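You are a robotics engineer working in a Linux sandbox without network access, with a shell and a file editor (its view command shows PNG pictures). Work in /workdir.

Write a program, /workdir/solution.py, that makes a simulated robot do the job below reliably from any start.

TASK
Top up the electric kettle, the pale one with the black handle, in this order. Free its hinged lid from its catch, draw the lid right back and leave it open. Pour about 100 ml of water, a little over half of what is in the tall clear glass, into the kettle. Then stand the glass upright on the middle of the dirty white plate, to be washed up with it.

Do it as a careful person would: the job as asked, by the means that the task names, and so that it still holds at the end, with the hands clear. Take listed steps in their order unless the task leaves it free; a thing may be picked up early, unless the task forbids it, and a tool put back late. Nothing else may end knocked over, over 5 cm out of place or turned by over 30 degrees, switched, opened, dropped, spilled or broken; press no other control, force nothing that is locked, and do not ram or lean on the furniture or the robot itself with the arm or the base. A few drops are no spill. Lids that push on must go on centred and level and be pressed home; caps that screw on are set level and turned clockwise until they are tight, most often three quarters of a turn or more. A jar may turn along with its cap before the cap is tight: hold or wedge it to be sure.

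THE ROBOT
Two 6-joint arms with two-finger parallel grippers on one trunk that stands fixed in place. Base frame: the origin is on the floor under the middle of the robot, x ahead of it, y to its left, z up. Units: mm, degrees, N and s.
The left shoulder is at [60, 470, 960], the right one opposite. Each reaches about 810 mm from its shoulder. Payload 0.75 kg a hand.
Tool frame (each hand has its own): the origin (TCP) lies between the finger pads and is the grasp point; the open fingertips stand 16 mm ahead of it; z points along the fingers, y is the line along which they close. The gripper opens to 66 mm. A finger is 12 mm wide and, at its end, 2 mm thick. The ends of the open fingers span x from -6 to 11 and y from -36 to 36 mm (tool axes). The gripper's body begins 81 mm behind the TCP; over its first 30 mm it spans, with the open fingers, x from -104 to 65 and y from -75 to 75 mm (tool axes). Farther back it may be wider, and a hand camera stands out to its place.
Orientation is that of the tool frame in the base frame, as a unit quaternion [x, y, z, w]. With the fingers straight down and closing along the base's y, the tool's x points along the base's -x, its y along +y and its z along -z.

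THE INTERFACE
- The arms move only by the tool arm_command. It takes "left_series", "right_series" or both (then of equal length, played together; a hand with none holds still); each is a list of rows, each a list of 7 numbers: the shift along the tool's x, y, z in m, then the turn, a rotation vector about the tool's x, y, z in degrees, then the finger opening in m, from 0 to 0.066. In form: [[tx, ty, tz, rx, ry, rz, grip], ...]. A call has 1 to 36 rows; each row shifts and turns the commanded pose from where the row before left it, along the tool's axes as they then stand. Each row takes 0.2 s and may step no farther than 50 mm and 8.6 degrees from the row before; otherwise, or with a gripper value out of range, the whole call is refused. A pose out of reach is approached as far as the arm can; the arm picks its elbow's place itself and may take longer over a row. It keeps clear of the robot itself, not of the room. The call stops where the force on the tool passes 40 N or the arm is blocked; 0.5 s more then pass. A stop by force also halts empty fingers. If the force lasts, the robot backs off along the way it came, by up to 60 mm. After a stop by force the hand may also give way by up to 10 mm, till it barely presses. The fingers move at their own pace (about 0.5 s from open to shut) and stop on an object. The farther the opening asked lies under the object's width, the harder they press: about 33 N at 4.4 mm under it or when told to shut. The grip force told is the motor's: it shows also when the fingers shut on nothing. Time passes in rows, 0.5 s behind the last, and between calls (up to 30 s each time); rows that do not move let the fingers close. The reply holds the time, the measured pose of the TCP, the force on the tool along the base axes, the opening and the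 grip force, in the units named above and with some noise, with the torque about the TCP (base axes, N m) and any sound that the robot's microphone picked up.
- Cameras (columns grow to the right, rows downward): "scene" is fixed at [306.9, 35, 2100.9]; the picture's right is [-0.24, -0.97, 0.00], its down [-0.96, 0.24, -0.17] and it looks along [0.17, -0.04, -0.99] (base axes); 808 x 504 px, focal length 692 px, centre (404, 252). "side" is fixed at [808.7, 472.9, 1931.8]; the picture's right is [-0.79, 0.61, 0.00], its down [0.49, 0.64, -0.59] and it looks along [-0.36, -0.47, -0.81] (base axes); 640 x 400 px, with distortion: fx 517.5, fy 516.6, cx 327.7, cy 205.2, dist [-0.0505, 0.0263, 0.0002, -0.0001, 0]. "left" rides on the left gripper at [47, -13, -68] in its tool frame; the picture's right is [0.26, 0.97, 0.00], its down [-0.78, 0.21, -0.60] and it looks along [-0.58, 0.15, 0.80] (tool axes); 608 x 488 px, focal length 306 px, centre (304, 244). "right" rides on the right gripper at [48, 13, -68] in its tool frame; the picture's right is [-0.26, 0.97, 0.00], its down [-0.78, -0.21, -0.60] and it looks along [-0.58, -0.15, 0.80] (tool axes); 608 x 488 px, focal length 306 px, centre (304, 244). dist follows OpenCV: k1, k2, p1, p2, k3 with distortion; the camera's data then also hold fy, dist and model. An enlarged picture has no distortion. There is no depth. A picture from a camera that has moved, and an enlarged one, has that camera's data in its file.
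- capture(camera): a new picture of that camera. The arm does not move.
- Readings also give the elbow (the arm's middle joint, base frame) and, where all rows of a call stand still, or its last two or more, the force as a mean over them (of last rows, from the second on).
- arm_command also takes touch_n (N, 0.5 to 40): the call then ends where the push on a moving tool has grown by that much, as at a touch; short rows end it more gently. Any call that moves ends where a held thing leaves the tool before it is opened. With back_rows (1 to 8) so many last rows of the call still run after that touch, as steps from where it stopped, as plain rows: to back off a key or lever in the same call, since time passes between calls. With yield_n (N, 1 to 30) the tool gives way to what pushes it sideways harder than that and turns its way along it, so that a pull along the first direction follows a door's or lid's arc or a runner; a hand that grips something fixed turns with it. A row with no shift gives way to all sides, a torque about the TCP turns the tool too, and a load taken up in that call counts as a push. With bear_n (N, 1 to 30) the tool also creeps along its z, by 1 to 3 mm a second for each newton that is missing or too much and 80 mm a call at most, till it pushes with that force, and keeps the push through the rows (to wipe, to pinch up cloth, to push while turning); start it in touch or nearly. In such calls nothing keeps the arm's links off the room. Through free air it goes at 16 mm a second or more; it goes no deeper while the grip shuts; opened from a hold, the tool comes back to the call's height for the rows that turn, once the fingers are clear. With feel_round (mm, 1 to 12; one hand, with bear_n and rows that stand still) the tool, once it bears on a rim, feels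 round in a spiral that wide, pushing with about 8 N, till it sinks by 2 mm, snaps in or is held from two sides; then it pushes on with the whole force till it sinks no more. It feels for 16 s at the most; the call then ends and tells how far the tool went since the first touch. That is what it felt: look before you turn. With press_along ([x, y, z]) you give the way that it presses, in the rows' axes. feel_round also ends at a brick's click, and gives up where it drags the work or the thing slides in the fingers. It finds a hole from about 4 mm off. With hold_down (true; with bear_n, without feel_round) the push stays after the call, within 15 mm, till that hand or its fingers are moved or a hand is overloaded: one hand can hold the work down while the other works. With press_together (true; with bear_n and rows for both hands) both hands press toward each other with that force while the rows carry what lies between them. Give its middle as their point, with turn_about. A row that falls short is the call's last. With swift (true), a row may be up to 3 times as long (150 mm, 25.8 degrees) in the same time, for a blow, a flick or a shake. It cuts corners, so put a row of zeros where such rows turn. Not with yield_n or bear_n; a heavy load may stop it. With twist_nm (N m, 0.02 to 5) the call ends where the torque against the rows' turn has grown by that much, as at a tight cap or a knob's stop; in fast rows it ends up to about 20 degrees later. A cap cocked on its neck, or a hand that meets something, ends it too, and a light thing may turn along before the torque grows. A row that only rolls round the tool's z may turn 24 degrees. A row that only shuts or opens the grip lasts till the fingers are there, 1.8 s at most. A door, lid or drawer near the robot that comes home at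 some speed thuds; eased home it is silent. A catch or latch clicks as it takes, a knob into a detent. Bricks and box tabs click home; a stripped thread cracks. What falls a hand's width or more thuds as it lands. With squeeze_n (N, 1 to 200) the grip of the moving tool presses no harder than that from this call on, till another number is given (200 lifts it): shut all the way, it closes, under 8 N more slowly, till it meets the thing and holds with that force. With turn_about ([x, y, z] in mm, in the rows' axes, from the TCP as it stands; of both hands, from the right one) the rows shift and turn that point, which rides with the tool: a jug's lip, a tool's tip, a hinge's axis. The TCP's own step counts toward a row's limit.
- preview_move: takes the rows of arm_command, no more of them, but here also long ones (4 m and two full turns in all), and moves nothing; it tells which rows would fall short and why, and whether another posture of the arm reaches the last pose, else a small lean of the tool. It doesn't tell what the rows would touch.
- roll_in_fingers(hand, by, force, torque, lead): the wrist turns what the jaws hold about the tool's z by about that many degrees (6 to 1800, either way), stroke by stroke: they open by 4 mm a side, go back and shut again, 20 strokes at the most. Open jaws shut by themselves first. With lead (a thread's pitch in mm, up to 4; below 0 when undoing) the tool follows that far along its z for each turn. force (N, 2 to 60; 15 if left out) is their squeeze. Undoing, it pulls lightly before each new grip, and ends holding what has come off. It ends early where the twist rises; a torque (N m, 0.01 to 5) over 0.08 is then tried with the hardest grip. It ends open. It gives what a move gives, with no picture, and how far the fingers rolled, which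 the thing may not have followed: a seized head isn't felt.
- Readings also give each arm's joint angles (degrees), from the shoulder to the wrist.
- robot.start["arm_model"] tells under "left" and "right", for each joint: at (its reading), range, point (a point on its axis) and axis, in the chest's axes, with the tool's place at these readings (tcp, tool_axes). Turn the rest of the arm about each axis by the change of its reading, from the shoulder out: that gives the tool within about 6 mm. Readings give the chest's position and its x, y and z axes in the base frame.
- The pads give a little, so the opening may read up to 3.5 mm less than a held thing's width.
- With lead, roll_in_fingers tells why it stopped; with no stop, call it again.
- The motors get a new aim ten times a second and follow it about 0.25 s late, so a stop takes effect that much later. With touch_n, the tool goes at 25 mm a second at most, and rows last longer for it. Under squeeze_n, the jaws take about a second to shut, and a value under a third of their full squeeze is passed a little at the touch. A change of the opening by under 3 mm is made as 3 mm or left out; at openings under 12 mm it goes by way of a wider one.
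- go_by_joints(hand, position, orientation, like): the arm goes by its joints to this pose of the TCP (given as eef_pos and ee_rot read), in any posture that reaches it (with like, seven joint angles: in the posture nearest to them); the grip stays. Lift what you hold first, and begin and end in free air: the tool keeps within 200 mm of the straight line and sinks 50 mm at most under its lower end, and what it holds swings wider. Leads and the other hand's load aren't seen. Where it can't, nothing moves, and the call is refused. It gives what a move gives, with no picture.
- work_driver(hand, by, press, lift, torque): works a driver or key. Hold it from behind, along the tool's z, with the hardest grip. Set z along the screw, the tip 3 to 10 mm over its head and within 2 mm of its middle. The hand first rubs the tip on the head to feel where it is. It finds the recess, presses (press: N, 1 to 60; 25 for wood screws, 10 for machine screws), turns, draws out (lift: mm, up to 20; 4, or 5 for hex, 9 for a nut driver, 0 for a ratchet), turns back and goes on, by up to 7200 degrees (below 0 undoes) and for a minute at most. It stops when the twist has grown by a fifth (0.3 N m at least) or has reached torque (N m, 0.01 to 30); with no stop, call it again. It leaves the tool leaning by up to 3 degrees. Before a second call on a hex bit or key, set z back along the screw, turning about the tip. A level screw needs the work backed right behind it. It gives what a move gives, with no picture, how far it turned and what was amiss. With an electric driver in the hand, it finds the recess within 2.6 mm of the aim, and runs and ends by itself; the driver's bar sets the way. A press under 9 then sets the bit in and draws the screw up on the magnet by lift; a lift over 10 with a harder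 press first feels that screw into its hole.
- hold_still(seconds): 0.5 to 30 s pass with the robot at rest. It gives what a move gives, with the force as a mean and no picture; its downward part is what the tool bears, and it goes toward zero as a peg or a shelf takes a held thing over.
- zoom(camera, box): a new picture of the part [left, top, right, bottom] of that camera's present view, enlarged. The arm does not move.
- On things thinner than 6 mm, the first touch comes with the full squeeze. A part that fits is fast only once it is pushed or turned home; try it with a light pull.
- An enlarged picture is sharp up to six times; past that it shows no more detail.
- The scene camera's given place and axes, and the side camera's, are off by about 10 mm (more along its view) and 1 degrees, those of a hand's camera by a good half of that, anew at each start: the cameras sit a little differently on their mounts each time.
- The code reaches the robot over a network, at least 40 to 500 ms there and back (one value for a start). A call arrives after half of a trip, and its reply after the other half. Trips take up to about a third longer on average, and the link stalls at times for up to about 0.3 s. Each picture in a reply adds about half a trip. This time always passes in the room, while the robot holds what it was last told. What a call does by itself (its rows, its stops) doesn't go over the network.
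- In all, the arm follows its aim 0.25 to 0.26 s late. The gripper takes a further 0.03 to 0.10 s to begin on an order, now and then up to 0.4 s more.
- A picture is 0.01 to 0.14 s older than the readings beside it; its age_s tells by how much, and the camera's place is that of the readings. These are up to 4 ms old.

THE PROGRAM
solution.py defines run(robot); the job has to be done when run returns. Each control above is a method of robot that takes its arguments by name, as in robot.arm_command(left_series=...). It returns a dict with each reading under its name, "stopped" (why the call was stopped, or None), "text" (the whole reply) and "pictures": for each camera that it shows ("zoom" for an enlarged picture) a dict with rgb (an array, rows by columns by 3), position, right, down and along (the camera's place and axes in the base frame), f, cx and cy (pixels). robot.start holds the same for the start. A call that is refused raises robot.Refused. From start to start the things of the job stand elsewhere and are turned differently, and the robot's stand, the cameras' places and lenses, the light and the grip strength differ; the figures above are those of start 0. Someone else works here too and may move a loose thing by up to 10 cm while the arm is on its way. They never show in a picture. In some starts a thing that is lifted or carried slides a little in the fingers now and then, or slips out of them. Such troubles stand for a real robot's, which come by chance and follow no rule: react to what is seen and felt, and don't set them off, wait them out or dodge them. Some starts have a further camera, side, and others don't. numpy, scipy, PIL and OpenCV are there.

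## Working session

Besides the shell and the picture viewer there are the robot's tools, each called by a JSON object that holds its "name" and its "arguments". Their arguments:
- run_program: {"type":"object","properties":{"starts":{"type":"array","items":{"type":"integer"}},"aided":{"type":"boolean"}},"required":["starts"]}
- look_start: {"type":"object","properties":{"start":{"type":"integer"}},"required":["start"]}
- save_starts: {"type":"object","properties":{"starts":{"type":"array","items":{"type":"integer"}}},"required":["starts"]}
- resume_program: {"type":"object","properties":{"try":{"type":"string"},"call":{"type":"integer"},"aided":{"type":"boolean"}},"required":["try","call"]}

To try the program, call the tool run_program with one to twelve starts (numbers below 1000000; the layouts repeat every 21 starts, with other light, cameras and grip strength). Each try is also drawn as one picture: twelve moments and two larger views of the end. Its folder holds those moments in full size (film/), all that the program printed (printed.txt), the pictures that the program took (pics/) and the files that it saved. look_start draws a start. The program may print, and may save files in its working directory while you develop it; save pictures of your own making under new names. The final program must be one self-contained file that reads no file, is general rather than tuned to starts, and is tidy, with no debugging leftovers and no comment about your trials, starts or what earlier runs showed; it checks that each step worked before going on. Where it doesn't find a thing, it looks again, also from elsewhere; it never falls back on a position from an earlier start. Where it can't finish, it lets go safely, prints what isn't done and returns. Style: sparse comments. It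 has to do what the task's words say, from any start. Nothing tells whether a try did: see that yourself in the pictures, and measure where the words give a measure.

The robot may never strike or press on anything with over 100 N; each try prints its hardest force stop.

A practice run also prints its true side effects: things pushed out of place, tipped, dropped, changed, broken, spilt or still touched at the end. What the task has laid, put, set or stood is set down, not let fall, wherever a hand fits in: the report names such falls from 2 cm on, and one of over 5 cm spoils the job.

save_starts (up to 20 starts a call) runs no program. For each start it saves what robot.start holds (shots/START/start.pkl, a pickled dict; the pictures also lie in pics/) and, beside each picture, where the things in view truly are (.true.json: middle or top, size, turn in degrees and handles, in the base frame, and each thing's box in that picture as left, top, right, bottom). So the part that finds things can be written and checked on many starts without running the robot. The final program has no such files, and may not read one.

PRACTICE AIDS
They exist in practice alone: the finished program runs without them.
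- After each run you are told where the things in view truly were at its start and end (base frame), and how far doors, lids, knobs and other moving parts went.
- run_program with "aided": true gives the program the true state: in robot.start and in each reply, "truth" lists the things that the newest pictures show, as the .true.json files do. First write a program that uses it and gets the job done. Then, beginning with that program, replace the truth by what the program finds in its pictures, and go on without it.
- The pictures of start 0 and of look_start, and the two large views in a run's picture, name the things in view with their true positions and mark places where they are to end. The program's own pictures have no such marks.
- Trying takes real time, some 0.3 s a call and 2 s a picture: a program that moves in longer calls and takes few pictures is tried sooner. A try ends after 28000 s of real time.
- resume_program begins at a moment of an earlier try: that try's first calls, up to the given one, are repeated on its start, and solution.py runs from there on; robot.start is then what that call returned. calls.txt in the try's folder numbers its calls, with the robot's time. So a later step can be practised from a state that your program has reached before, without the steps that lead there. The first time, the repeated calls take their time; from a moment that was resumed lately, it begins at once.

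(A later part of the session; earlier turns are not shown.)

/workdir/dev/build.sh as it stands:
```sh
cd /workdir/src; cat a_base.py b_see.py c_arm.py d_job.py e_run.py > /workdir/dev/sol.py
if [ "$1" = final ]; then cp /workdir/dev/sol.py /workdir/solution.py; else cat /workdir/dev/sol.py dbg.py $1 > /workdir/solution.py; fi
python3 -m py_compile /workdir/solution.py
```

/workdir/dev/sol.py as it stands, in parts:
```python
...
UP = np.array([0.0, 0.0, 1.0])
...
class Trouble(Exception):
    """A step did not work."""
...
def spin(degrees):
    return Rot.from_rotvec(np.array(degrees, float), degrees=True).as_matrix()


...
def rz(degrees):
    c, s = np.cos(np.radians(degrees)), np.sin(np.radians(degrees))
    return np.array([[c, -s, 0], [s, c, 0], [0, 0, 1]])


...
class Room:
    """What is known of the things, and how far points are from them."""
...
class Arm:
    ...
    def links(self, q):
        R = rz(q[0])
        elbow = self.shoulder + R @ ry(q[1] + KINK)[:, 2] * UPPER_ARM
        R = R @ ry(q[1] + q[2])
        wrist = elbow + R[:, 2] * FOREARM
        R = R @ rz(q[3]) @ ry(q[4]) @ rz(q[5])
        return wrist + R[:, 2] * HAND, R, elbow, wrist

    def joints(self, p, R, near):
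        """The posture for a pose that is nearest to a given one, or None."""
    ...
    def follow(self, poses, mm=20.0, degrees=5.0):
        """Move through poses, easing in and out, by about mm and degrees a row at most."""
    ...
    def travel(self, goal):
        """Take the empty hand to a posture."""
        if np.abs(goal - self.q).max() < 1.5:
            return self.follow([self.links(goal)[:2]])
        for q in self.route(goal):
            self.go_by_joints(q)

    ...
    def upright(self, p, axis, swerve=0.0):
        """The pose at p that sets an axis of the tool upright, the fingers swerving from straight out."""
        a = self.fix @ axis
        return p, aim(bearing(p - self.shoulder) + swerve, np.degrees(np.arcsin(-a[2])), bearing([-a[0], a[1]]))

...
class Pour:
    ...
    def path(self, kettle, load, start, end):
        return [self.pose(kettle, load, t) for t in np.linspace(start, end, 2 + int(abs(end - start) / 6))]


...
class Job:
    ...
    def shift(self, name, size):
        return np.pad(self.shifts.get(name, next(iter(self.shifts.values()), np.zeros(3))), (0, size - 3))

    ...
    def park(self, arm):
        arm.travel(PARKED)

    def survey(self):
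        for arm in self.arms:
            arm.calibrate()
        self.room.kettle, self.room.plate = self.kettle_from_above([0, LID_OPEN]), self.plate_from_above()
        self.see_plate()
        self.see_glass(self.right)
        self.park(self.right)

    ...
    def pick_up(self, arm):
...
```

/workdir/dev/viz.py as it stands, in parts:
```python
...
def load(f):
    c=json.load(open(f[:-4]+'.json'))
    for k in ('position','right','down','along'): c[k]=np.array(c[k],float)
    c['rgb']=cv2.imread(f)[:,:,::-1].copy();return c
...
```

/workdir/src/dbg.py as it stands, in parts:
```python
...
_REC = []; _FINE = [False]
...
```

```bash
cd /workdir; sed -n '/swing_lid/,$p' runs/011_start3/log.txt | grep -v "^settle\|look" | cut -c1-200; sed -n '/swing_lid/,$p' runs/011_start7/log.txt | grep kettle_out
```

```text
swing_lid left False
go_by_joints [-19.4   6.7  62.4  -7.9  71.8 -76.1]
  -> go_by_joints ('left', array([-19.4,   7.1,  63. ,  -7.9,  72. , -76. ]), array([ 0.1, -0.4, -7.7]))
    row [ 0.2 -0.4 -7.5] [-1.1  0.1 -0.1] F [-17.2, 5.3, -15.3] open 66.0 kettle [584.3 237.2] 1008.0 -30.0 0 lid -0.0 q [-19.4   7.1  62.9  -7.9  72.  -76. ]
    row [ 0.3 -0.4 -7.3] [-1.1  0.1 -0.1] F [-16.1, 4.8, -14.1] open 66.0 kettle [584.3 237.2] 1008.0 -30.0 0 lid -0.0 q [-19.4   7.2  62.8  -7.9  72.1 -76. ]
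    row [ 0.3 -0.2 -7. ] [-1.1  0.1 -0.1] F [-16.4, 4.6, -13.3] open 66.0 kettle [584.3 237.2] 1008.0 -30.0 0 lid -0.0 q [-19.4   7.2  62.8  -7.9  72.1 -76. ]
    row [ 0.8 -0.3 -5.1] [-0.8  0.2 -0. ] F [-12.2, 2.6, -10.0] open 66.0 kettle [584.3 237.2] 1008.0 -30.0 0 lid -0.0 q [-19.4   7.2  62.5  -7.9  72.  -76. ]
    row [ 1.1 -0.2 -4.7] [-0.6  0.1 -0.2] F [-1.1, 0.3, -0.7] open 66.0 kettle [584.3 237.2] 1008.0 -30.0 0 lid -0.0 q [-19.3   7.2  62.5  -8.   71.9 -76. ]
    row [ 0.8 -0.7 -0.8] [-0.2  0.3 -0.2] F [-5.3, 0.8, -6.1] open 66.0 kettle [584.3 237.2] 1008.0 -30.0 0 lid -0.0 q [-19.2   7.2  61.9  -8.3  72.2 -76. ]
  -> settle ('left', array([-19.2,   7.2,  61.9,  -8.3,  72.2, -76. ]), array([ 0.8, -0.7, -0.8]), array([ 0.2, -0.3,  0.2]), 'sag', array([-1.8,  0.5, 13.4]))
    row [ 1.3 -0.3 -0.5] [-0.1  0.1 -0.1] F [-1.1, 0.4, -1.3] open 66.0 kettle [584.3 237.2] 1008.0 -30.0 0 lid -0.0 q [-19.2   7.2  61.8  -8.2  72.1 -76. ]
  #10 kettle_outline [583.3 238.9 912.5   0.    0.  329.4   0. ] sharp 0.23 true=True err [-1.   1.6  2.5] dyaw -0.6 lid -0.0
    row [1.5 0.6 4. ] [ 0.5  0.  -0.1] F [9.7, -3.9, 11.1] open 66.0 kettle [584.3 237.2] 1008.0 -30.0 0 lid -0.0 q [-19.2   7.2  62.1  -8.1  71.2 -76. ]
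    row [-0.6  2.5  9.8] [1. 0. 0.] F [5.2, -0.7, 8.3] open 66.0 kettle [584.3 237.2] 1008.0 -30.0 0 lid -0.0 q [-19.3   7.2  63.7  -8.2  69.2 -76. ]
    row [-2.1  2.1 10.9] [ 1.2  0.  -0. ] F [2.3, 0.0, 8.1] open 66.0 kettle [584.3 237.2] 1008.0 -30.0 0 lid -0.0 q [-19.7   7.3  65.9  -8.   66.6 -76.6]
    row [-2.3  0.8 11.2] [1.2 0.1 0.5] F [2.4, 0.1, 8.7] open 66.0 kettle [584.3 237.2] 1008.0 -30.0 0 lid -0.0 q [-20.2   8.1  67.3  -7.7  64.4 -76.6]
    row [-2.1  0.5 11.8] [1.3 0.1 0. ] F [2.7, -0.9, 9.1] open 66.0 kettle [584.3 237.2] 1008.0 -30.0 0 lid -0.0 q [-20.3   8.3  67.8  -7.6  63.5 -77.1]
    row [0.3 0.  0.7] [ 0.3 -0.1  0.2] F [-4.9, 3.2, -1.6] open 66.0 kettle [584.3 237.2] 1008.0 -30.0 0 lid -0.0 q [-20.4   9.   68.5  -7.2  63.1 -77.2]
  -> settle ('left', array([-20.4,   9. ,  68.5,  -7.2,  63.1, -77.2]), array([0.3, 0. , 0.7]), array([-0.3,  0.1, -0.2]), 'sag', array([-0.2,  0.1,  4. ]))
    row [ 0.5 -0.2 -0. ] [ 0.2 -0.1  0.1] F [-5.7, 3.5, -1.6] open 66.0 kettle [584.3 237.2] 1008.0 -30.0 0 lid -0.0 q [-20.4   9.1  68.5  -7.2  63.1 -77.2]
  #12 kettle_outline [583.3 239.3 912.7   0.    0.  328.7   0. ] sharp 0.16 true=True err [-1.   2.1  2.7] dyaw -1.3 lid -0.0
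    row [ 0.6 -0.5 -0.6] [ 0.2 -0.2  0.1] F [-6.6, 1.7, -3.0] open 66.0 kettle [584.3 237.2] 1008.0 -30.0 0 lid -0.0 q [-20.4   9.2  68.5  -7.1  63.2 -77.2]
    row [ 0.3 -1.5 -0.6] [0.1 0.  0. ] F [1.0, -1.6, 3.5] open 66.0 kettle [584.3 237.2] 1008.0 -30.0 0 lid -0.0 q [-20.2   9.2  68.5  -7.9  63.2 -76.5]
    row [ 0.2 -1.5 -0.8] [ 0.  -0.2 -0. ] F [0.6, -1.9, 3.3] open 66.0 kettle [584.3 237.2] 1008.0 -30.0 0 lid -0.0 q [-20.2   9.2  68.5  -7.9  63.2 -76.5]
    row [ 0.6  0.2 -1.2] [ 0.1 -0.1 -0.2] F [-1.0, -1.4, 0.7] open 66.0 kettle [584.3 237.2] 1008.0 -30.0 0 lid -0.0 q [-20.    9.2  68.6  -8.1  63.2 -76.3]
    row [-0.7  0.2 -2.2] [-0.3  0.1  0.1] F [-8.9, 1.8, -6.1] open 66.0 kettle [584.3 237.2] 1008.0 -30.0 0 lid -0.0 q [-19.9   9.2  68.6  -8.3  63.7 -75.9]
    row [-0.7  0.1 -1.7] [-0.3  0.1  0.1] F [-8.1, 3.3, -3.4] open 66.0 kettle [584.3 237.2] 1008.0 -30.0 0 lid -0.0 q [-19.9   9.2  68.5  -8.3  63.8 -75.9]
    row [-0.2 -0.1 -1.4] [-0.3  0.1  0.1] F [-6.8, 0.9, -2.4] open 66.0 kettle [584.3 237.2] 1008.0 -30.0 0 lid -0.0 q [-19.9   9.2  68.5  -8.4  63.6 -75.9]
  -> settle ('left', array([-19.9,   9.2,  68.5,  -8.4,  63.6, -75.9]), array([-0.2, -0.1, -1.4]), array([ 0.3, -0.1, -0.1]), 'sag', array([0.3, 0.8, 8.8]))
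    row [-1.1  0.7  0.3] [-0.1  0.2  0. ] F [-17.4, 5.4, -11.8] open 66.0 kettle [584.3 237.2] 1008.0 -30.0 0 lid -0.0 q [-19.9   9.3  68.4  -8.4  63.6 -75.9]
    row [-1.   1.8  1.6] [-0.1  0.1  0. ] F [-9.8, 4.9, -4.3] open 66.0 kettle [584.3 237.2] 1008.0 -30.0 0 lid -0.0 q [-19.9   9.8  68.4  -8.4  63.  -75.9]
    row [-0.7  1.7  1.7] [-0.   0.1 -0.1] F [-10.9, 4.8, -4.7] open 66.0 kettle [584.3 237.2] 1008.0 -30.0 0 lid -0.0 q [-19.9  10.5  68.4  -8.4  62.3 -75.9]
    row [-0.7  1.6  2.4] [ 0.1  0.2 -0. ] F [-9.3, 4.3, -3.2] open 66.0 kettle [584.3 237.2] 1008.0 -30.0 0 lid -0.0 q [-20.1  11.1  68.3  -8.4  61.6 -75.9]
    row [-1.5  2.   0.4] [-0.1  0.1 -0.1] F [-15.0, 6.7, -7.3] open 66.0 kettle [584.3 237.2] 1008.0 -30.0 0 lid -0.0 q [-20.2  11.9  68.3  -8.4  61.1 -75.9]
    row [-1.6  1.9  1.2] [-0.2  0.3  0. ] F [-17.5, 7.4, -9.0] open 66.0 kettle [584.3 237.2] 1008.0 -30.0 0 lid -0.0 q [-20.3  12.8  67.7  -8.4  60.8 -75.9]
    row [-1.7  2.   3.1] [0.  0.2 0.1] F [-17.6, 7.1, -5.9] open 65.9 kettle [584.3 237.2] 1008.0 -30.0 0 lid -0.0 q [-20.4  13.6  67.1  -8.3  60.3 -75.9]
    row [-2.2  2.3  3.8] [0.1 0.2 0.1] F [-14.0, 6.0, -3.5] open 65.9 kettle [584.3 237.2] 1008.0 -30.0 0 lid -0.0 q [-20.5  13.8  67.   -8.3  60.1 -75.9]
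    row [-0.7  1.2  3.3] [0.4 0.1 0.1] F [-18.1, 8.5, -3.9] open 65.8 kettle [584.3 237.2] 1008.0 -30.0 0 lid -0.0 q [-20.5  14.   66.9  -8.2  59.8 -75.9]
    row [-0.5  1.   3.2] [0.4 0.  0.2] F [-12.4, 5.4, 2.5] open 66.0 kettle [584.3 237.2] 1008.0 -30.0 0 lid -0.0 q [-20.6  14.   66.9  -8.1  59.8 -76. ]
    row [1.2 0.6 3.1] [ 0.5 -0.1  0.2] F [-19.4, 9.0, -4.9] open 65.9 kettle [586.3 236.2] 1008.0 -30.0 0 lid 0.0 q [-20.7  14.3  66.5  -7.9  59.7 -76.1]
    row [1.3 0.5 3. ] [ 0.5 -0.2  0.2] F [-7.4, 4.8, 6.5] open 65.8 kettle [586.3 236.2] 1008.0 -30.0 0 lid 0.0 q [-20.7  14.4  66.5  -7.8  59.7 -76.2]
  -> settle ('left', array([-20.7,  14.4,  66.5,  -7.8,  59.7, -76.2]), array([1.3, 0.5, 3. ]), array([-0.5,  0.2, -0.2]), 'sag', array([ 2.2, -3.3, -1.8]))
    row [0.8 0.7 1.2] [ 0.3 -0.3  0.3] F [-17.8, 9.5, -3.3] open 65.6 kettle [586.3 236.2] 1008.0 -30.0 0 lid -0.0 q [-20.7  14.4  66.3  -7.7  59.9 -76.3]
    row [ 0.5  0.6 -3.6] [-0.2 -0.2  0.1] F [-20.7, 9.8, -6.6] open 66.0 kettle [586.3 236.2] 1008.0 -30.0 0 lid -0.0 q [-20.8  15.   65.2  -7.6  60.9 -76.5]
    row [ 1.3  0.1 -8.8] [-0.9 -0.1 -0.1] F [-21.5, 9.8, -11.0] open 66.0 kettle [587.3 235.2] 1008.0 -30.0 0 lid -0.0 q [-20.8  15.9  63.8  -7.4  62.1 -76.9]
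    row [  0.8  -0.  -12. ] [-1.4 -0.1 -0.3] F [-21.5, 9.5, -12.1] open 66.0 kettle [589.3 234.2] 1008.0 -30.0 0 lid 0.6 q [-20.9  16.1  63.4  -7.4  62.1 -77.2]
    row [  0.4  -0.2 -13.4] [-1.9 -0.1 -0.5] F [-20.6, 9.4, -10.8] open 66.0 kettle [590.3 233.2] 1008.0 -30.0 0 lid 2.3 q [-20.9  16.1  62.9  -7.4  62.1 -77.4]
    row [  4.1  -3.4 -14.8] [-1.8  0.1 -0.2] F [7.5, -2.3, 8.8] open 66.0 kettle [595.3 229.2] 1008.0 -30.0 0 lid 4.0 q [-20.9  16.1  63.1  -8.1  60.  -76.8]
    row [  6.6  -4.9 -24.8] [-2.6  0.3 -0.5] F [18.7, -8.3, 11.1] open 66.0 kettle [599.3 227.2] 1008.0 -30.0 0 lid 0.7 q [-20.9  16.   64.9  -8.8  57.2 -76.6]
    row [  7.6  -5.8 -28. ] [-3.1  0.3 -0.6] F [21.0, -8.1, 10.9] open 66.0 kettle [601.3 226.2] 1008.0 -30.0 0 lid 1.2 q [-20.9  15.6  65.8  -9.2  55.4 -76.2]
    row [  7.6  -5.6 -28.1] [-3.   0.2 -0.5] F [19.9, -8.0, 9.7] open 66.0 kettle [603.3 225.2] 1008.0 -30.0 0 lid 3.7 q [-20.9  14.8  66.9  -9.7  53.3 -75.9]
    row [  8.   -6.1 -27.5] [-3.2  0.3 -0.6] F [21.3, -8.5, 10.0] open 66.0 kettle [603.1 223.8] 1008.0 -29.0 0 lid 7.4 q [-20.8  14.4  67.3 -10.3  51.9 -75.5]
    row [  8.5  -6.7 -26.9] [-2.8  0.3 -0.5] F [20.9, -7.9, 10.2] open 66.0 kettle [603.1 223.8] 1008.0 -29.0 0 lid 10.3 q [-20.7  13.8  68.2 -11.   49.6 -74.9]
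    row [  8.5  -6.6 -26.4] [-2.9  0.3 -0.5] F [20.6, -7.4, 8.7] open 66.0 kettle [603.1 223.8] 1008.0 -29.0 0 lid 13.6 q [-20.6  13.1  69.2 -11.8  47.2 -74.2]
    row [  9.4  -7.1 -27. ] [-2.9  0.4 -0.4] F [21.4, -7.9, 9.1] open 66.0 kettle [603.1 223.8] 1008.0 -29.0 0 lid 16.6 q [-20.6  12.7  70.1 -12.8  44.8 -73.4]
    row [  9.   -7.6 -27.5] [-2.9  0.5 -0.7] F [21.1, -8.4, 9.2] open 66.0 kettle [603.1 223.8] 1008.0 -29.0 0 lid 19.0 q [-20.5  12.   71.6 -14.5  41.9 -72.2]
    row [  9.2  -6.8 -27.8] [-2.8  0.1 -0.7] F [20.4, -7.5, 8.3] open 66.0 kettle [603.1 223.8] 1008.0 -29.0 0 lid 21.3 q [-20.4  11.   74.  -15.8  37.5 -71. ]
    row [  9.6  -7.6 -28.4] [-2.7  0.1 -0.6] F [20.0, -7.1, 8.2] open 66.0 kettle [603.1 223.8] 1008.0 -29.0 0 lid 24.3 q [-20.4  10.2  76.1 -18.   33.3 -68.8]
    row [  9.8  -8.3 -28. ] [-2.7  0.3 -0.5] F [19.9, -8.3, 6.4] open 66.0 kettle [603.1 223.8] 1008.0 -29.0 0 lid 28.8 q [-20.4   9.8  77.7 -21.3  29.4 -65.6]
    row [ 10.2  -8.2 -27.7] [-2.8  0.6 -0.4] F [20.2, -7.8, 7.2] open 66.0 kettle [603.1 223.8] 1008.0 -29.0 0 lid 34.0 q [-20.1   9.5  79.3 -26.4  25.6 -60.6]
    row [ 10.1  -6.4 -26.1] [-2.5  0.2 -0.6] F [19.1, -5.7, 7.3] open 66.0 kettle [603.1 223.8] 1008.0 -29.0 0 lid 39.4 q [-20.1   9.4  79.8 -28.7  23.  -58.6]
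    row [  8.4  -5.9 -22.5] [-2.   0.2 -0.6] F [16.0, -4.5, 6.9] open 66.0 kettle [603.1 223.8] 1008.0 -29.0 0 lid 45.6 q [-20.1   9.4  79.9 -32.1  21.3 -55.5]
    row [  5.3  -5.4 -21.8] [-2.1  0.2 -0.4] F [-10.3, 4.1, -7.7] open 66.0 kettle [603.1 223.8] 1008.0 -29.0 0 lid 48.5 q [-20.3   9.4  79.8 -32.5  20.5 -55. ]
    row [  3.2  -2.6 -11.7] [-1.  -0.1 -0.5] F [-17.0, 5.4, -8.5] open 66.0 kettle [603.1 223.8] 1008.0 -29.0 0 lid 55.6 q [-20.4   9.5  78.2 -31.3  20.5 -56.5]
    row [  2.3  -2.5 -12.3] [-0.9 -0.2 -0.4] F [-18.0, 5.6, -9.6] open 66.0 kettle [603.1 223.8] 1008.0 -29.0 0 lid 58.4 q [-20.5  10.2  77.  -30.3  20.8 -57.5]
    row [  2.6  -1.9 -12. ] [-0.9 -0.1 -0.4] F [-18.6, 5.9, -10.0] open 66.0 kettle [603.1 223.8] 1008.0 -29.0 0 lid 62.0 q [-20.5  11.2  75.4 -29.5  21.5 -58.4]
    row [  2.8  -2.  -11.7] [-0.9 -0.1 -0.5] F [-18.3, 5.7, -9.8] open 66.0 kettle [603.1 223.8] 1008.0 -29.0 0 lid 65.9 q [-20.6  12.2  73.6 -28.4  22.  -59.6]
    row [  3.8  -2.4 -11.5] [-0.9 -0.1 -0.4] F [-19.5, 6.3, -9.9] open 66.0 kettle [603.1 223.8] 1008.0 -29.0 0 lid 67.9 q [-20.7  12.7  72.8 -27.9  22.3 -60.1]
    row [  2.8  -3.  -11.3] [-1.5  0.2 -0.2] F [-5.2, 2.9, -4.6] open 66.0 kettle [603.1 223.8] 1008.0 -29.0 0 lid 67.3 q [-20.7  12.7  72.4 -27.5  23.2 -60.2]
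    row [ 3.  -3.  -9.9] [-1.   0.5 -0.3] F [4.3, -3.0, -0.3] open 66.0 kettle [603.1 223.8] 1008.0 -29.0 0 lid 68.0 q [-20.5  12.7  72.3 -28.8  23.1 -59.1]
    row [ 3.2 -1.7 -7.9] [-0.9  0.3 -0. ] F [6.4, -2.6, -2.3] open 66.0 kettle [603.1 223.8] 1008.0 -29.0 0 lid 68.4 q [-20.4  12.7  72.1 -28.6  23.2 -59. ]
    row [ 2.3 -0.2 -3.8] [-0.5  0.1 -0.2] F [-0.1, -2.1, -9.1] open 66.0 kettle [603.1 223.8] 1008.0 -29.0 0 lid 68.6 q [-20.3  12.4  72.  -28.5  23.2 -59.4]
  -> settle ('left', array([-20.3,  12.4,  72. , -28.5,  23.2, -59.4]), array([ 2.3, -0.2, -3.8]), array([ 0.5, -0.1,  0.2]), 'sag', array([-8.2,  4.7, 30.7]))
    row [2.5 0.1 4. ] [0.3 0.2 0. ] F [16.0, -7.3, 3.0] open 66.0 kettle [603.1 223.8] 1008.0 -29.0 0 lid 68.9 q [-20.2  11.6  72.  -29.1  23.2 -58.7]
    row [ 3.3 -0.7  6.6] [ 0.6  0.2 -0. ] F [20.7, -7.8, 7.0] open 66.0 kettle [603.1 223.8] 1008.0 -29.0 0 lid 65.1 q [-19.9   9.8  73.7 -29.9  23.3 -58.1]
    row [ 2.3 -0.9  6.1] [0.4 0.3 0.1] F [19.2, -6.2, 8.2] open 66.0 kettle [603.1 223.8] 1008.0 -29.0 0 lid 55.5 q [-19.7   7.6  76.2 -30.7  23.3 -57. ]
  SOUND ['heard: click']
    row [ 1.7 -0.7  8.1] [ 0.7  0.1 -0.1] F [19.2, -7.5, 7.2] open 66.0 kettle [603.1 223.8] 1008.0 -29.0 0 lid -0.0 q [-19.4   5.5  78.2 -31.4  23.3 -56.4]
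    row [ 1.8 -0.5  9.7] [ 0.8  0.1 -0.1] F [18.4, -6.5, 6.9] open 66.0 kettle [603.1 223.8] 1008.0 -29.0 0 lid -0.0 q [-19.1   3.5  80.1 -32.   23.4 -55.9]
    row [ 1.8  0.1 10. ] [0.9 0.  0. ] F [17.0, -7.4, 6.8] open 66.0 kettle [603.1 223.8] 1008.0 -29.0 0 lid -0.0 q [-18.6   1.6  82.  -32.9  23.6 -54.9]
    row [ 2.6  0.  10.4] [1.  0.1 0. ] F [17.6, -7.2, 6.7] open 66.0 kettle [603.1 223.8] 1008.0 -29.0 0 lid -0.0 q [-18.5   1.   82.4 -33.1  23.8 -54.8]
set_grip 66.0
    row [ 2.5  0.1 10.3] [ 0.8  0.1 -0.1] F [16.4, -6.6, 5.8] open 66.0 kettle [603.1 223.8] 1008.0 -29.0 0 lid -0.0 q [-18.5   1.   82.4 -33.1  23.8 -54.8]
    row [ 2.3  0.2 10.1] [ 0.8  0.1 -0.1] F [15.9, -5.4, 5.7] open 66.0 kettle [603.1 223.8] 1008.0 -29.0 0 lid -0.0 q [-18.5   1.   82.5 -33.1  23.8 -54.8]
    row [ 2.2  0.2 10. ] [ 0.8  0.1 -0.1] F [15.6, -6.0, 4.5] open 66.0 kettle [603.1 223.8] 1008.0 -29.0 0 lid -0.0 q [-18.5   0.9  82.5 -33.1  23.8 -54.8]
  -> set_grip 66.0
  #10 kettle_outline [360.   28.6 915.2   0.    0.   37.9   0. ] sharp 0.12 true=True err [-7.3 -8.3  5.2] dyaw 0.9 lid -0.0
  #12 kettle_outline [359.9  28.6 917.    0.    0.   39.    0. ] sharp 0.08 true=True err [-7.4 -8.3  7. ] dyaw 2.0 lid -0.0
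```

```bash
cd /workdir; cat > dev/j1.py <<'E'
import sys,pickle,numpy as np
sys.path.insert(0,'/workdir/dev');import sol
np.set_printoptions(suppress=True,linewidth=200,precision=1)
class Rb: start=pickle.load(open('/workdir/shots/0/start.pkl','rb'))
A={n:sol.Arm(Rb,n,sol.Room()) for n in('left','right')}
sol.JOINT_MIN-=30;sol.JOINT_MAX+=30;sol.REACH=604
if __name__=='__main__':
  rec=pickle.load(open(f'/workdir/runs/{sys.argv[1]}/rec.pkl','rb'));last=None
  for r in rec:
    a=A[r['arm']];qc=a.joints(*r['sent'],r['q'])
    if qc is None: continue
    fk=a.links(r['q'])
    print(r['arm'][0],r['n'],'q',r['q'],'dq',r['q']-(last if last is not None else r['q']),'cmd-read',qc-r['q'],'fk',fk[0]-r['p'],'L' if r['load'] else '')
    last=r['q']
E
python3 dev/j1.py 011_start3 | tail -72
```

```text
l 1 q [-19.4   7.2  62.8  -7.9  72.1 -76. ] dq [ 0.   0.1 -0.1  0.   0.1  0. ] cmd-read [ 0.  -0.5 -0.4 -0.  -0.3 -0.1] fk [ 0.5 -0.4 -0.3] 
l 1 q [-19.4   7.2  62.8  -7.9  72.1 -76. ] dq [0. 0. 0. 0. 0. 0.] cmd-read [ 0.  -0.5 -0.4 -0.  -0.3 -0.1] fk [ 0.5 -0.6 -0.6] 
l 1 q [-19.4   7.2  62.5  -7.9  72.  -76. ] dq [ 0.   0.  -0.3  0.  -0.1  0. ] cmd-read [ 0.1 -0.7 -0.7 -0.2 -0.2  0. ] fk [ 0.5 -0.6 -0.2] 
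l 1 q [-19.3   7.2  62.5  -8.   71.9 -76. ] dq [ 0.1  0.   0.  -0.1 -0.1  0. ] cmd-read [ 0.1 -0.9 -0.9 -0.2 -0.1  0. ] fk [ 0.7 -0.3 -0.3] 
l 1 q [-19.2   7.2  61.9  -8.3  72.2 -76. ] dq [ 0.1  0.  -0.6 -0.3  0.3  0. ] cmd-read [-0.  -1.1 -0.6  0.  -0.3  0.1] fk [ 0.6  0.2 -0.5] 
l 1 q [-19.2   7.2  61.8  -8.2  72.1 -76. ] dq [ 0.   0.  -0.1  0.1 -0.1  0. ] cmd-read [-0.  -1.1 -0.5 -0.1 -0.2  0.1] fk [ 0.6 -0.   0.1] 
l 1 q [-19.2   7.2  62.1  -8.1  71.2 -76. ] dq [ 0.   0.   0.3  0.1 -0.9  0. ] cmd-read [-0.1 -1.  -0.1 -0.1 -0.2  0. ] fk [ 0.6  0.1 -0.2] 
l 1 q [-19.3   7.2  63.7  -8.2  69.2 -76. ] dq [-0.1  0.   1.6 -0.1 -2.   0. ] cmd-read [-0.3 -0.5  0.3  0.2 -0.6 -0.3] fk [ 0.5 -0.3 -0.5] 
l 1 q [-19.7   7.3  65.9  -8.   66.6 -76.6] dq [-0.4  0.1  2.2  0.2 -2.6 -0.6] cmd-read [-0.2 -0.1 -0.2  0.2 -0.3 -0. ] fk [ 0.3 -0.2 -0. ] 
l 1 q [-20.2   8.1  67.3  -7.7  64.4 -76.6] dq [-0.5  0.8  1.4  0.3 -2.2  0. ] cmd-read [ 0.  -0.2  0.   0.1 -0.3 -0.4] fk [ 0.3 -0.6 -0.4] 
l 1 q [-20.3   8.3  67.8  -7.6  63.5 -77.1] dq [-0.1  0.2  0.5  0.1 -0.9 -0.5] cmd-read [ 0.  -0.2  0.   0.  -0.2  0. ] fk [ 0.3 -0.3 -0.1] 
l 1 q [-20.4   9.   68.5  -7.2  63.1 -77.2] dq [-0.1  0.7  0.7  0.4 -0.4 -0.1] cmd-read [ 0.1 -0.4  0.1 -0.2 -0.2  0.2] fk [ 0.4 -0.3  0.2] 
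l 1 q [-20.4   9.1  68.5  -7.2  63.1 -77.2] dq [0.  0.1 0.  0.  0.  0. ] cmd-read [ 0.1 -0.5  0.1 -0.2 -0.2  0.2] fk [ 0.5 -0.2 -0.1] 
l 1 q [-20.4   9.2  68.5  -7.1  63.2 -77.2] dq [0.  0.1 0.  0.1 0.1 0. ] cmd-read [ 0.2 -0.6  0.1 -0.5 -0.2  0.4] fk [ 0.6  0.1 -0.7] 
l 1 q [-20.2   9.2  68.5  -7.9  63.2 -76.5] dq [ 0.2  0.   0.  -0.8  0.   0.7] cmd-read [ 0.2 -0.5  0.  -0.2 -0.2  0.4] fk [ 0.5 -0.1 -0.5] 
l 1 q [-20.2   9.2  68.5  -7.9  63.2 -76.5] dq [0. 0. 0. 0. 0. 0.] cmd-read [ 0.3 -0.5  0.  -0.4 -0.1  0.6] fk [ 0.5 -0.3 -0.3] 
l 1 q [-20.    9.2  68.6  -8.1  63.2 -76.3] dq [ 0.2  0.   0.1 -0.2  0.   0.2] cmd-read [ 0.2 -0.6 -0.1 -0.3  0.1  0.6] fk [ 0.4 -0.8 -0.6] 
l 1 q [-19.9   9.2  68.6  -8.3  63.7 -75.9] dq [ 0.1  0.   0.  -0.2  0.5  0.4] cmd-read [ 0.1 -0.6 -0.4 -0.  -0.2  0.3] fk [ 0.5 -0.2 -0.6] 
l 1 q [-19.9   9.2  68.5  -8.3  63.8 -75.9] dq [ 0.   0.  -0.1  0.   0.1  0. ] cmd-read [ 0.1 -0.5 -0.7 -0.1 -0.1  0.2] fk [ 0.4 -0.  -0.5] 
l 1 q [-19.9   9.2  68.5  -8.4  63.6 -75.9] dq [ 0.   0.   0.  -0.1 -0.2  0. ] cmd-read [ 0.1 -0.4 -1.  -0.   0.1  0.1] fk [ 0.3 -0.3 -0.4] 
l 1 q [-19.9   9.3  68.4  -8.4  63.6 -75.9] dq [ 0.   0.1 -0.1  0.   0.   0. ] cmd-read [ 0.1 -0.3 -0.8 -0.  -0.2  0.1] fk [ 0.5 -0.4 -0.6] 
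l 1 q [-19.9   9.8  68.4  -8.4  63.  -75.9] dq [ 0.   0.5  0.   0.  -0.6  0. ] cmd-read [-0.  -0.2 -0.7  0.  -0.3  0.1] fk [ 0.2 -0.4 -0.4] 
l 1 q [-19.9  10.5  68.4  -8.4  62.3 -75.9] dq [ 0.   0.7  0.   0.  -0.7  0. ] cmd-read [-0.1 -0.2 -0.6  0.  -0.3  0.1] fk [ 0.5  0.4 -0.5] 
l 1 q [-20.1  11.1  68.3  -8.4  61.6 -75.9] dq [-0.2  0.6 -0.1  0.  -0.7  0. ] cmd-read [-0.  -0.2 -0.5  0.1 -0.3  0.1] fk [ 0.1 -0.4  0.3] 
l 1 q [-20.2  11.9  68.3  -8.4  61.1 -75.9] dq [-0.1  0.8  0.   0.  -0.5  0. ] cmd-read [-0.1 -0.2 -0.8  0.1 -0.3  0.1] fk [ 0.4 -0.5  0.1] 
l 1 q [-20.3  12.8  67.7  -8.4  60.8 -75.9] dq [-0.1  0.9 -0.6  0.  -0.3  0. ] cmd-read [-0.1 -0.2 -0.7  0.2 -0.5  0. ] fk [ 0.3 -0.2 -0.2] 
l 1 q [-20.4  13.6  67.1  -8.3  60.3 -75.9] dq [-0.1  0.8 -0.6  0.1 -0.5  0. ] cmd-read [-0.1 -0.1 -0.6  0.1 -0.3 -0.1] fk [ 0.6  0.  -0.3] 
l 1 q [-20.5  13.8  67.   -8.3  60.1 -75.9] dq [-0.1  0.2 -0.1  0.  -0.2  0. ] cmd-read [-0.1  0.1 -0.7  0.2 -0.3 -0.1] fk [ 0.5 -0.7 -0.3] 
l 1 q [-20.5  14.   66.9  -8.2  59.8 -75.9] dq [ 0.   0.2 -0.1  0.1 -0.3  0. ] cmd-read [-0.2  0.3 -0.8  0.2 -0.2 -0.3] fk [ 0.7  0.2 -0.4] 
l 1 q [-20.6  14.   66.9  -8.1  59.8 -76. ] dq [-0.1  0.   0.   0.1  0.  -0.1] cmd-read [-0.2  0.6 -0.8  0.2 -0.3 -0.4] fk [ 0.2 -0.2 -0.4] 
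l 1 q [-20.7  14.3  66.5  -7.9  59.7 -76.1] dq [-0.1  0.3 -0.4  0.2 -0.1 -0.1] cmd-read [-0.2  0.6 -0.4  0.1 -0.1 -0.5] fk [ 0.1 -0.8 -0.1] 
l 1 q [-20.7  14.4  66.5  -7.8  59.7 -76.2] dq [ 0.   0.1  0.   0.1  0.  -0.1] cmd-read [-0.3  0.4 -0.   0.2 -0.2 -0.7] fk [ 0.4 -0.5 -1. ] 
l 1 q [-20.7  14.4  66.3  -7.7  59.9 -76.3] dq [ 0.   0.  -0.2  0.1  0.2 -0.1] cmd-read [-0.4  0.6 -0.3  0.1  0.  -0.7] fk [ 0.5 -0.2  0.1] 
l 1 q [-20.8  15.   65.2  -7.6  60.9 -76.5] dq [-0.1  0.6 -1.1  0.1  1.  -0.2] cmd-read [-0.3  0.4 -0.8  0.1  0.1 -0.7] fk [ 0.5 -0.7  0.4] 
l 1 q [-20.8  15.9  63.8  -7.4  62.1 -76.9] dq [ 0.   0.9 -1.4  0.2  1.2 -0.4] cmd-read [-0.3 -0.  -0.9 -0.  -0.1 -0.4] fk [ 0.6  0.  -0.3] 
l 1 q [-20.9  16.1  63.4  -7.4  62.1 -77.2] dq [-0.1  0.2 -0.4  0.   0.  -0.3] cmd-read [-0.2 -0.2 -1.2 -0.2 -0.2 -0.1] fk [ 0.6 -0.3 -0.6] 
l 1 q [-20.9  16.1  62.9  -7.4  62.1 -77.4] dq [ 0.   0.  -0.5  0.   0.  -0.2] cmd-read [-0.2 -0.3 -1.  -0.4 -0.7  0.1] fk [ 0.5  0.3 -0.1] 
l 1 q [-20.9  16.1  63.1  -8.1  60.  -76.8] dq [ 0.   0.   0.2 -0.7 -2.1  0.6] cmd-read [-0.1 -1.3  0.2 -0.2 -0.9 -0.1] fk [ 0.4  0.5 -0. ] 
l 1 q [-20.9  16.   64.9  -8.8  57.2 -76.6] dq [ 0.  -0.1  1.8 -0.7 -2.8  0.2] cmd-read [ 0.  -2.1 -0.3 -0.1 -0.4  0.2] fk [ 0.5 -0.3 -0.4] 
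l 1 q [-20.9  15.6  65.8  -9.2  55.4 -76.2] dq [ 0.  -0.4  0.9 -0.4 -1.8  0.4] cmd-read [ 0.1 -2.5 -0.  -0.3 -0.7  0.2] fk [ 0.3 -0.2 -0.3] 
l 1 q [-20.9  14.8  66.9  -9.7  53.3 -75.9] dq [ 0.  -0.8  1.1 -0.5 -2.1  0.3] cmd-read [ 0.2 -2.3 -0.3 -0.4 -0.4  0.3] fk [ 0.  -0.8 -0. ] 
l 1 q [-20.8  14.4  67.3 -10.3  51.9 -75.5] dq [ 0.1 -0.4  0.4 -0.6 -1.4  0.4] cmd-read [ 0.2 -2.5  0.1 -0.3 -0.9  0.3] fk [ 0.2 -0.4 -0.7] 
l 1 q [-20.7  13.8  68.2 -11.   49.6 -74.9] dq [ 0.1 -0.6  0.9 -0.7 -2.3  0.6] cmd-read [ 0.1 -2.5  0.  -0.3 -0.4  0.2] fk [ 0.8  0.  -0.7] 
l 1 q [-20.6  13.1  69.2 -11.8  47.2 -74.2] dq [ 0.1 -0.7  1.  -0.8 -2.4  0.7] cmd-read [ 0.1 -2.5  0.3 -0.4 -0.6  0.3] fk [0.9 0.3 0.1] 
l 1 q [-20.6  12.7  70.1 -12.8  44.8 -73.4] dq [ 0.  -0.4  0.9 -1.  -2.4  0.8] cmd-read [ 0.2 -2.7  0.5 -0.4 -0.9  0.3] fk [ 0.4 -0.3  0.1] 
l 1 q [-20.5  12.   71.6 -14.5  41.9 -72.2] dq [ 0.1 -0.7  1.5 -1.7 -2.9  1.2] cmd-read [ 0.1 -2.6  0.3  0.1 -0.8  0.1] fk [ 0.3 -0.7  0.1] 
l 1 q [-20.4  11.   74.  -15.8  37.5 -71. ] dq [ 0.1 -1.   2.4 -1.3 -4.4  1.2] cmd-read [ 0.1 -2.4 -0.1 -0.5 -0.3  0.6] fk [ 1.   0.  -0.4] 
l 1 q [-20.4  10.2  76.1 -18.   33.3 -68.8] dq [ 0.  -0.8  2.1 -2.2 -4.2  2.2] cmd-read [ 0.2 -2.4 -0.3 -0.6  0.   0.6] fk [ 0.6  0.3 -0.1] 
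l 1 q [-20.4   9.8  77.7 -21.3  29.4 -65.6] dq [ 0.  -0.4  1.6 -3.3 -3.9  3.2] cmd-read [ 0.3 -2.5  0.  -0.5 -0.3  0.4] fk [ 0.5 -0.5 -0.5] 
l 1 q [-20.1   9.5  79.3 -26.4  25.6 -60.6] dq [ 0.3 -0.3  1.6 -5.1 -3.8  5. ] cmd-read [ 0.  -2.6  0.2  0.3 -0.7 -0.5] fk [ 0.6  0.1 -0.9] 
l 1 q [-20.1   9.4  79.8 -28.7  23.  -58.6] dq [ 0.  -0.1  0.5 -2.3 -2.6  2. ] cmd-read [-0.  -2.3  0.1 -0.5 -0.5  0.4] fk [0.6 0.  0.1] 
l 1 q [-20.1   9.4  79.9 -32.1  21.3 -55.5] dq [ 0.   0.   0.1 -3.4 -1.7  3.1] cmd-read [-0.1 -1.8 -0.2  0.7 -0.3 -0.6] fk [ 0.6 -0.2 -0.2] 
l 1 q [-20.3   9.4  79.8 -32.5  20.5 -55. ] dq [-0.2  0.  -0.1 -0.4 -0.8  0.5] cmd-read [ 0.  -1.2 -0.8 -0.1 -0.3  0. ] fk [ 0.7  0.  -0.1] 
l 1 q [-20.4   9.5  78.2 -31.3  20.5 -56.5] dq [-0.1  0.1 -1.6  1.2  0.  -1.5] cmd-read [-0.  -0.4 -0.7 -0.1  0.2  0.2] fk [ 0.6 -0.8 -0.3] 
l 1 q [-20.5  10.2  77.  -30.3  20.8 -57.5] dq [-0.1  0.7 -1.2  1.   0.3 -1. ] cmd-read [-0.  -0.2 -1.2  0.1  0.4 -0. ] fk [ 0.8 -0.3 -0. ] 
l 1 q [-20.5  11.2  75.4 -29.5  21.5 -58.4] dq [ 0.   1.  -1.6  0.8  0.7 -0.9] cmd-read [-0.1 -0.2 -1.1  0.3  0.2 -0.3] fk [ 0.8 -0.3 -1. ] 
l 1 q [-20.6  12.2  73.6 -28.4  22.  -59.6] dq [-0.1  1.  -1.8  1.1  0.5 -1.2] cmd-read [-0.2 -0.2 -0.9  0.2  0.2 -0.1] fk [ 0.8 -0.   0.1] 
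l 1 q [-20.7  12.7  72.8 -27.9  22.3 -60.1] dq [-0.1  0.5 -0.8  0.5  0.3 -0.5] cmd-read [-0.1 -0.4 -0.7  0.1  0.1  0. ] fk [ 0.2 -0.5 -0.3] 
l 1 q [-20.7  12.7  72.4 -27.5  23.2 -60.2] dq [ 0.   0.  -0.4  0.4  0.9 -0.1] cmd-read [ 0.  -1.1 -0.7 -0.2 -0.4  0.1] fk [ 0.2 -0.4  0. ] 
l 1 q [-20.5  12.7  72.3 -28.8  23.1 -59.1] dq [ 0.2  0.  -0.1 -1.3 -0.1  1.1] cmd-read [ 0.  -1.8 -0.7  0.3 -0.4 -0.2] fk [0.4 0.2 0.6] 
l 1 q [-20.4  12.7  72.1 -28.6  23.2 -59. ] dq [ 0.1  0.  -0.2  0.2  0.1  0.1] cmd-read [ 0.1 -2.4 -0.8 -0.3 -0.2  0.1] fk [ 0.7 -0.1 -0.1] 
l 1 q [-20.3  12.4  72.  -28.5  23.2 -59.4] dq [ 0.1 -0.3 -0.1  0.1  0.  -0.4] cmd-read [ 0.1 -2.6 -0.7 -0.7 -0.3  0.7] fk [ 0.8 -0.  -0.2] 
l 1 q [-20.2  11.6  72.  -29.1  23.2 -58.7] dq [ 0.1 -0.8  0.  -0.6  0.   0.7] cmd-read [ 0.1 -2.6  0.1 -0.4 -0.3  0.3] fk [ 0.4 -0.5  0. ] 
l 1 q [-19.9   9.8  73.7 -29.9  23.3 -58.1] dq [ 0.3 -1.8  1.7 -0.8  0.1  0.6] cmd-read [ 0.1 -2.8  0.7 -0.5 -0.4  0.6] fk [ 0.7 -0.2 -0.4] 
l 1 q [-19.7   7.6  76.2 -30.7  23.3 -57. ] dq [ 0.2 -2.2  2.5 -0.8  0.   1.1] cmd-read [ 0.2 -2.6  0.3 -0.5 -0.4  0.3] fk [ 0.4 -0.5 -0.5] 
l 1 q [-19.4   5.5  78.2 -31.4  23.3 -56.4] dq [ 0.3 -2.1  2.  -0.7  0.   0.6] cmd-read [ 0.2 -2.4  0.2 -0.5 -0.2  0.5] fk [ 0.7 -0.4 -0.2] 
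l 1 q [-19.1   3.5  80.1 -32.   23.4 -55.9] dq [ 0.3 -2.   1.9 -0.6  0.1  0.5] cmd-read [ 0.3 -2.3  0.2 -0.6 -0.1  0.7] fk [ 0.3 -0.5 -0.5] 
l 1 q [-18.6   1.6  82.  -32.9  23.6 -54.9] dq [ 0.5 -1.9  1.9 -0.9  0.2  1. ] cmd-read [ 0.1 -2.3  0.1 -0.3 -0.   0.3] fk [ 0.9  0.  -0.8] 
l 1 q [-18.5   1.   82.4 -33.1  23.8 -54.8] dq [ 0.1 -0.6  0.4 -0.2  0.2  0.1] cmd-read [ 0.2 -2.4  0.3 -0.3 -0.1  0.4] fk [ 0.3 -0.4 -0.1] 
l 1 q [-18.5   1.   82.4 -33.1  23.8 -54.8] dq [0. 0. 0. 0. 0. 0.] cmd-read [ 0.2 -2.4  0.3 -0.3 -0.1  0.4] fk [ 0.4 -0.5  0. ] 
l 1 q [-18.5   1.   82.5 -33.1  23.8 -54.8] dq [0.  0.  0.1 0.  0.  0. ] cmd-read [ 0.2 -2.4  0.2 -0.3 -0.1  0.4] fk [ 0.6 -0.6 -0.6] 
l 1 q [-18.5   0.9  82.5 -33.1  23.8 -54.8] dq [ 0.  -0.1  0.   0.   0.   0. ] cmd-read [ 0.2 -2.3  0.2 -0.3 -0.1  0.4] fk [ 0.2 -0.4  0.4] 
```

```bash
cd /workdir; cat > dev/x_joint.py <<'E'
def _work(self):
    room = self.room
    self.survey()
    room.kettle[:3] += self.shift('kettle', 3)
    rng = np.random.default_rng(1)
    def wiggle(arm, n=4):
        q0 = arm.joints(*arm.goal, arm.q)
        for i in range(n):
            s = rng.choice([-1, 1], 6) * np.array([2, 3.5, 3, 3, 3, 3])
            for k in (-0.5, 0.5):
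                q = q0 + s * k
                arm.follow([arm.links(q)[:2]], 20, 3)
                _REC[-1]['dir'] = np.sign(s * k) * (k > 0 or i < 0)
            arm.follow([arm.links(q0 - s * 0.5)[:2]], 20, 3); _REC[-1]['dir'] = -np.sign(s)
        arm.follow([arm.links(q0)[:2]], 20, 3)
    L = self.left
    for q in ([0, -56, 116, 0, 52, 0], [-5, -20, 100, 40, 40, 0], [-5, 5, 60, -60, 45, 30], [-10, 20, 45, 0, 30, 0], [0, -35, 130, 0, -25, 0]):
        L.travel(np.array(q, float)); wiggle(L, 2)
    self.park(L)
    R = self.right
    self.pick_up(R)
    for r, z, tilt, sw in ((420, 1200, 0, 20), (560, 1200, 0, 20), (680, 1200, 0, 20), (680, 1200, 45, 20), (560, 1200, 45, 20), (560, 1200, -45, 20), (560, 1200, 0, 35)):
        p = R.shoulder * [1, 1, 0] + rz(15)[:, 0] * r + UP * z
        p, M = R.upright(p, R.load[1], sw)
        M = spin(rz(15 + sw)[:, 0] * tilt) @ M
        if R.goal[0][2] < 1150: R.follow([(R.goal[0] + UP * 150, R.goal[1])])
        R.follow([(p, M)], 20, 3); wiggle(R, 2)
    raise Trouble('end')
Job.work = _work
E
sh dev/build.sh /workdir/dev/x_joint.py
```

```text
(no output)
```

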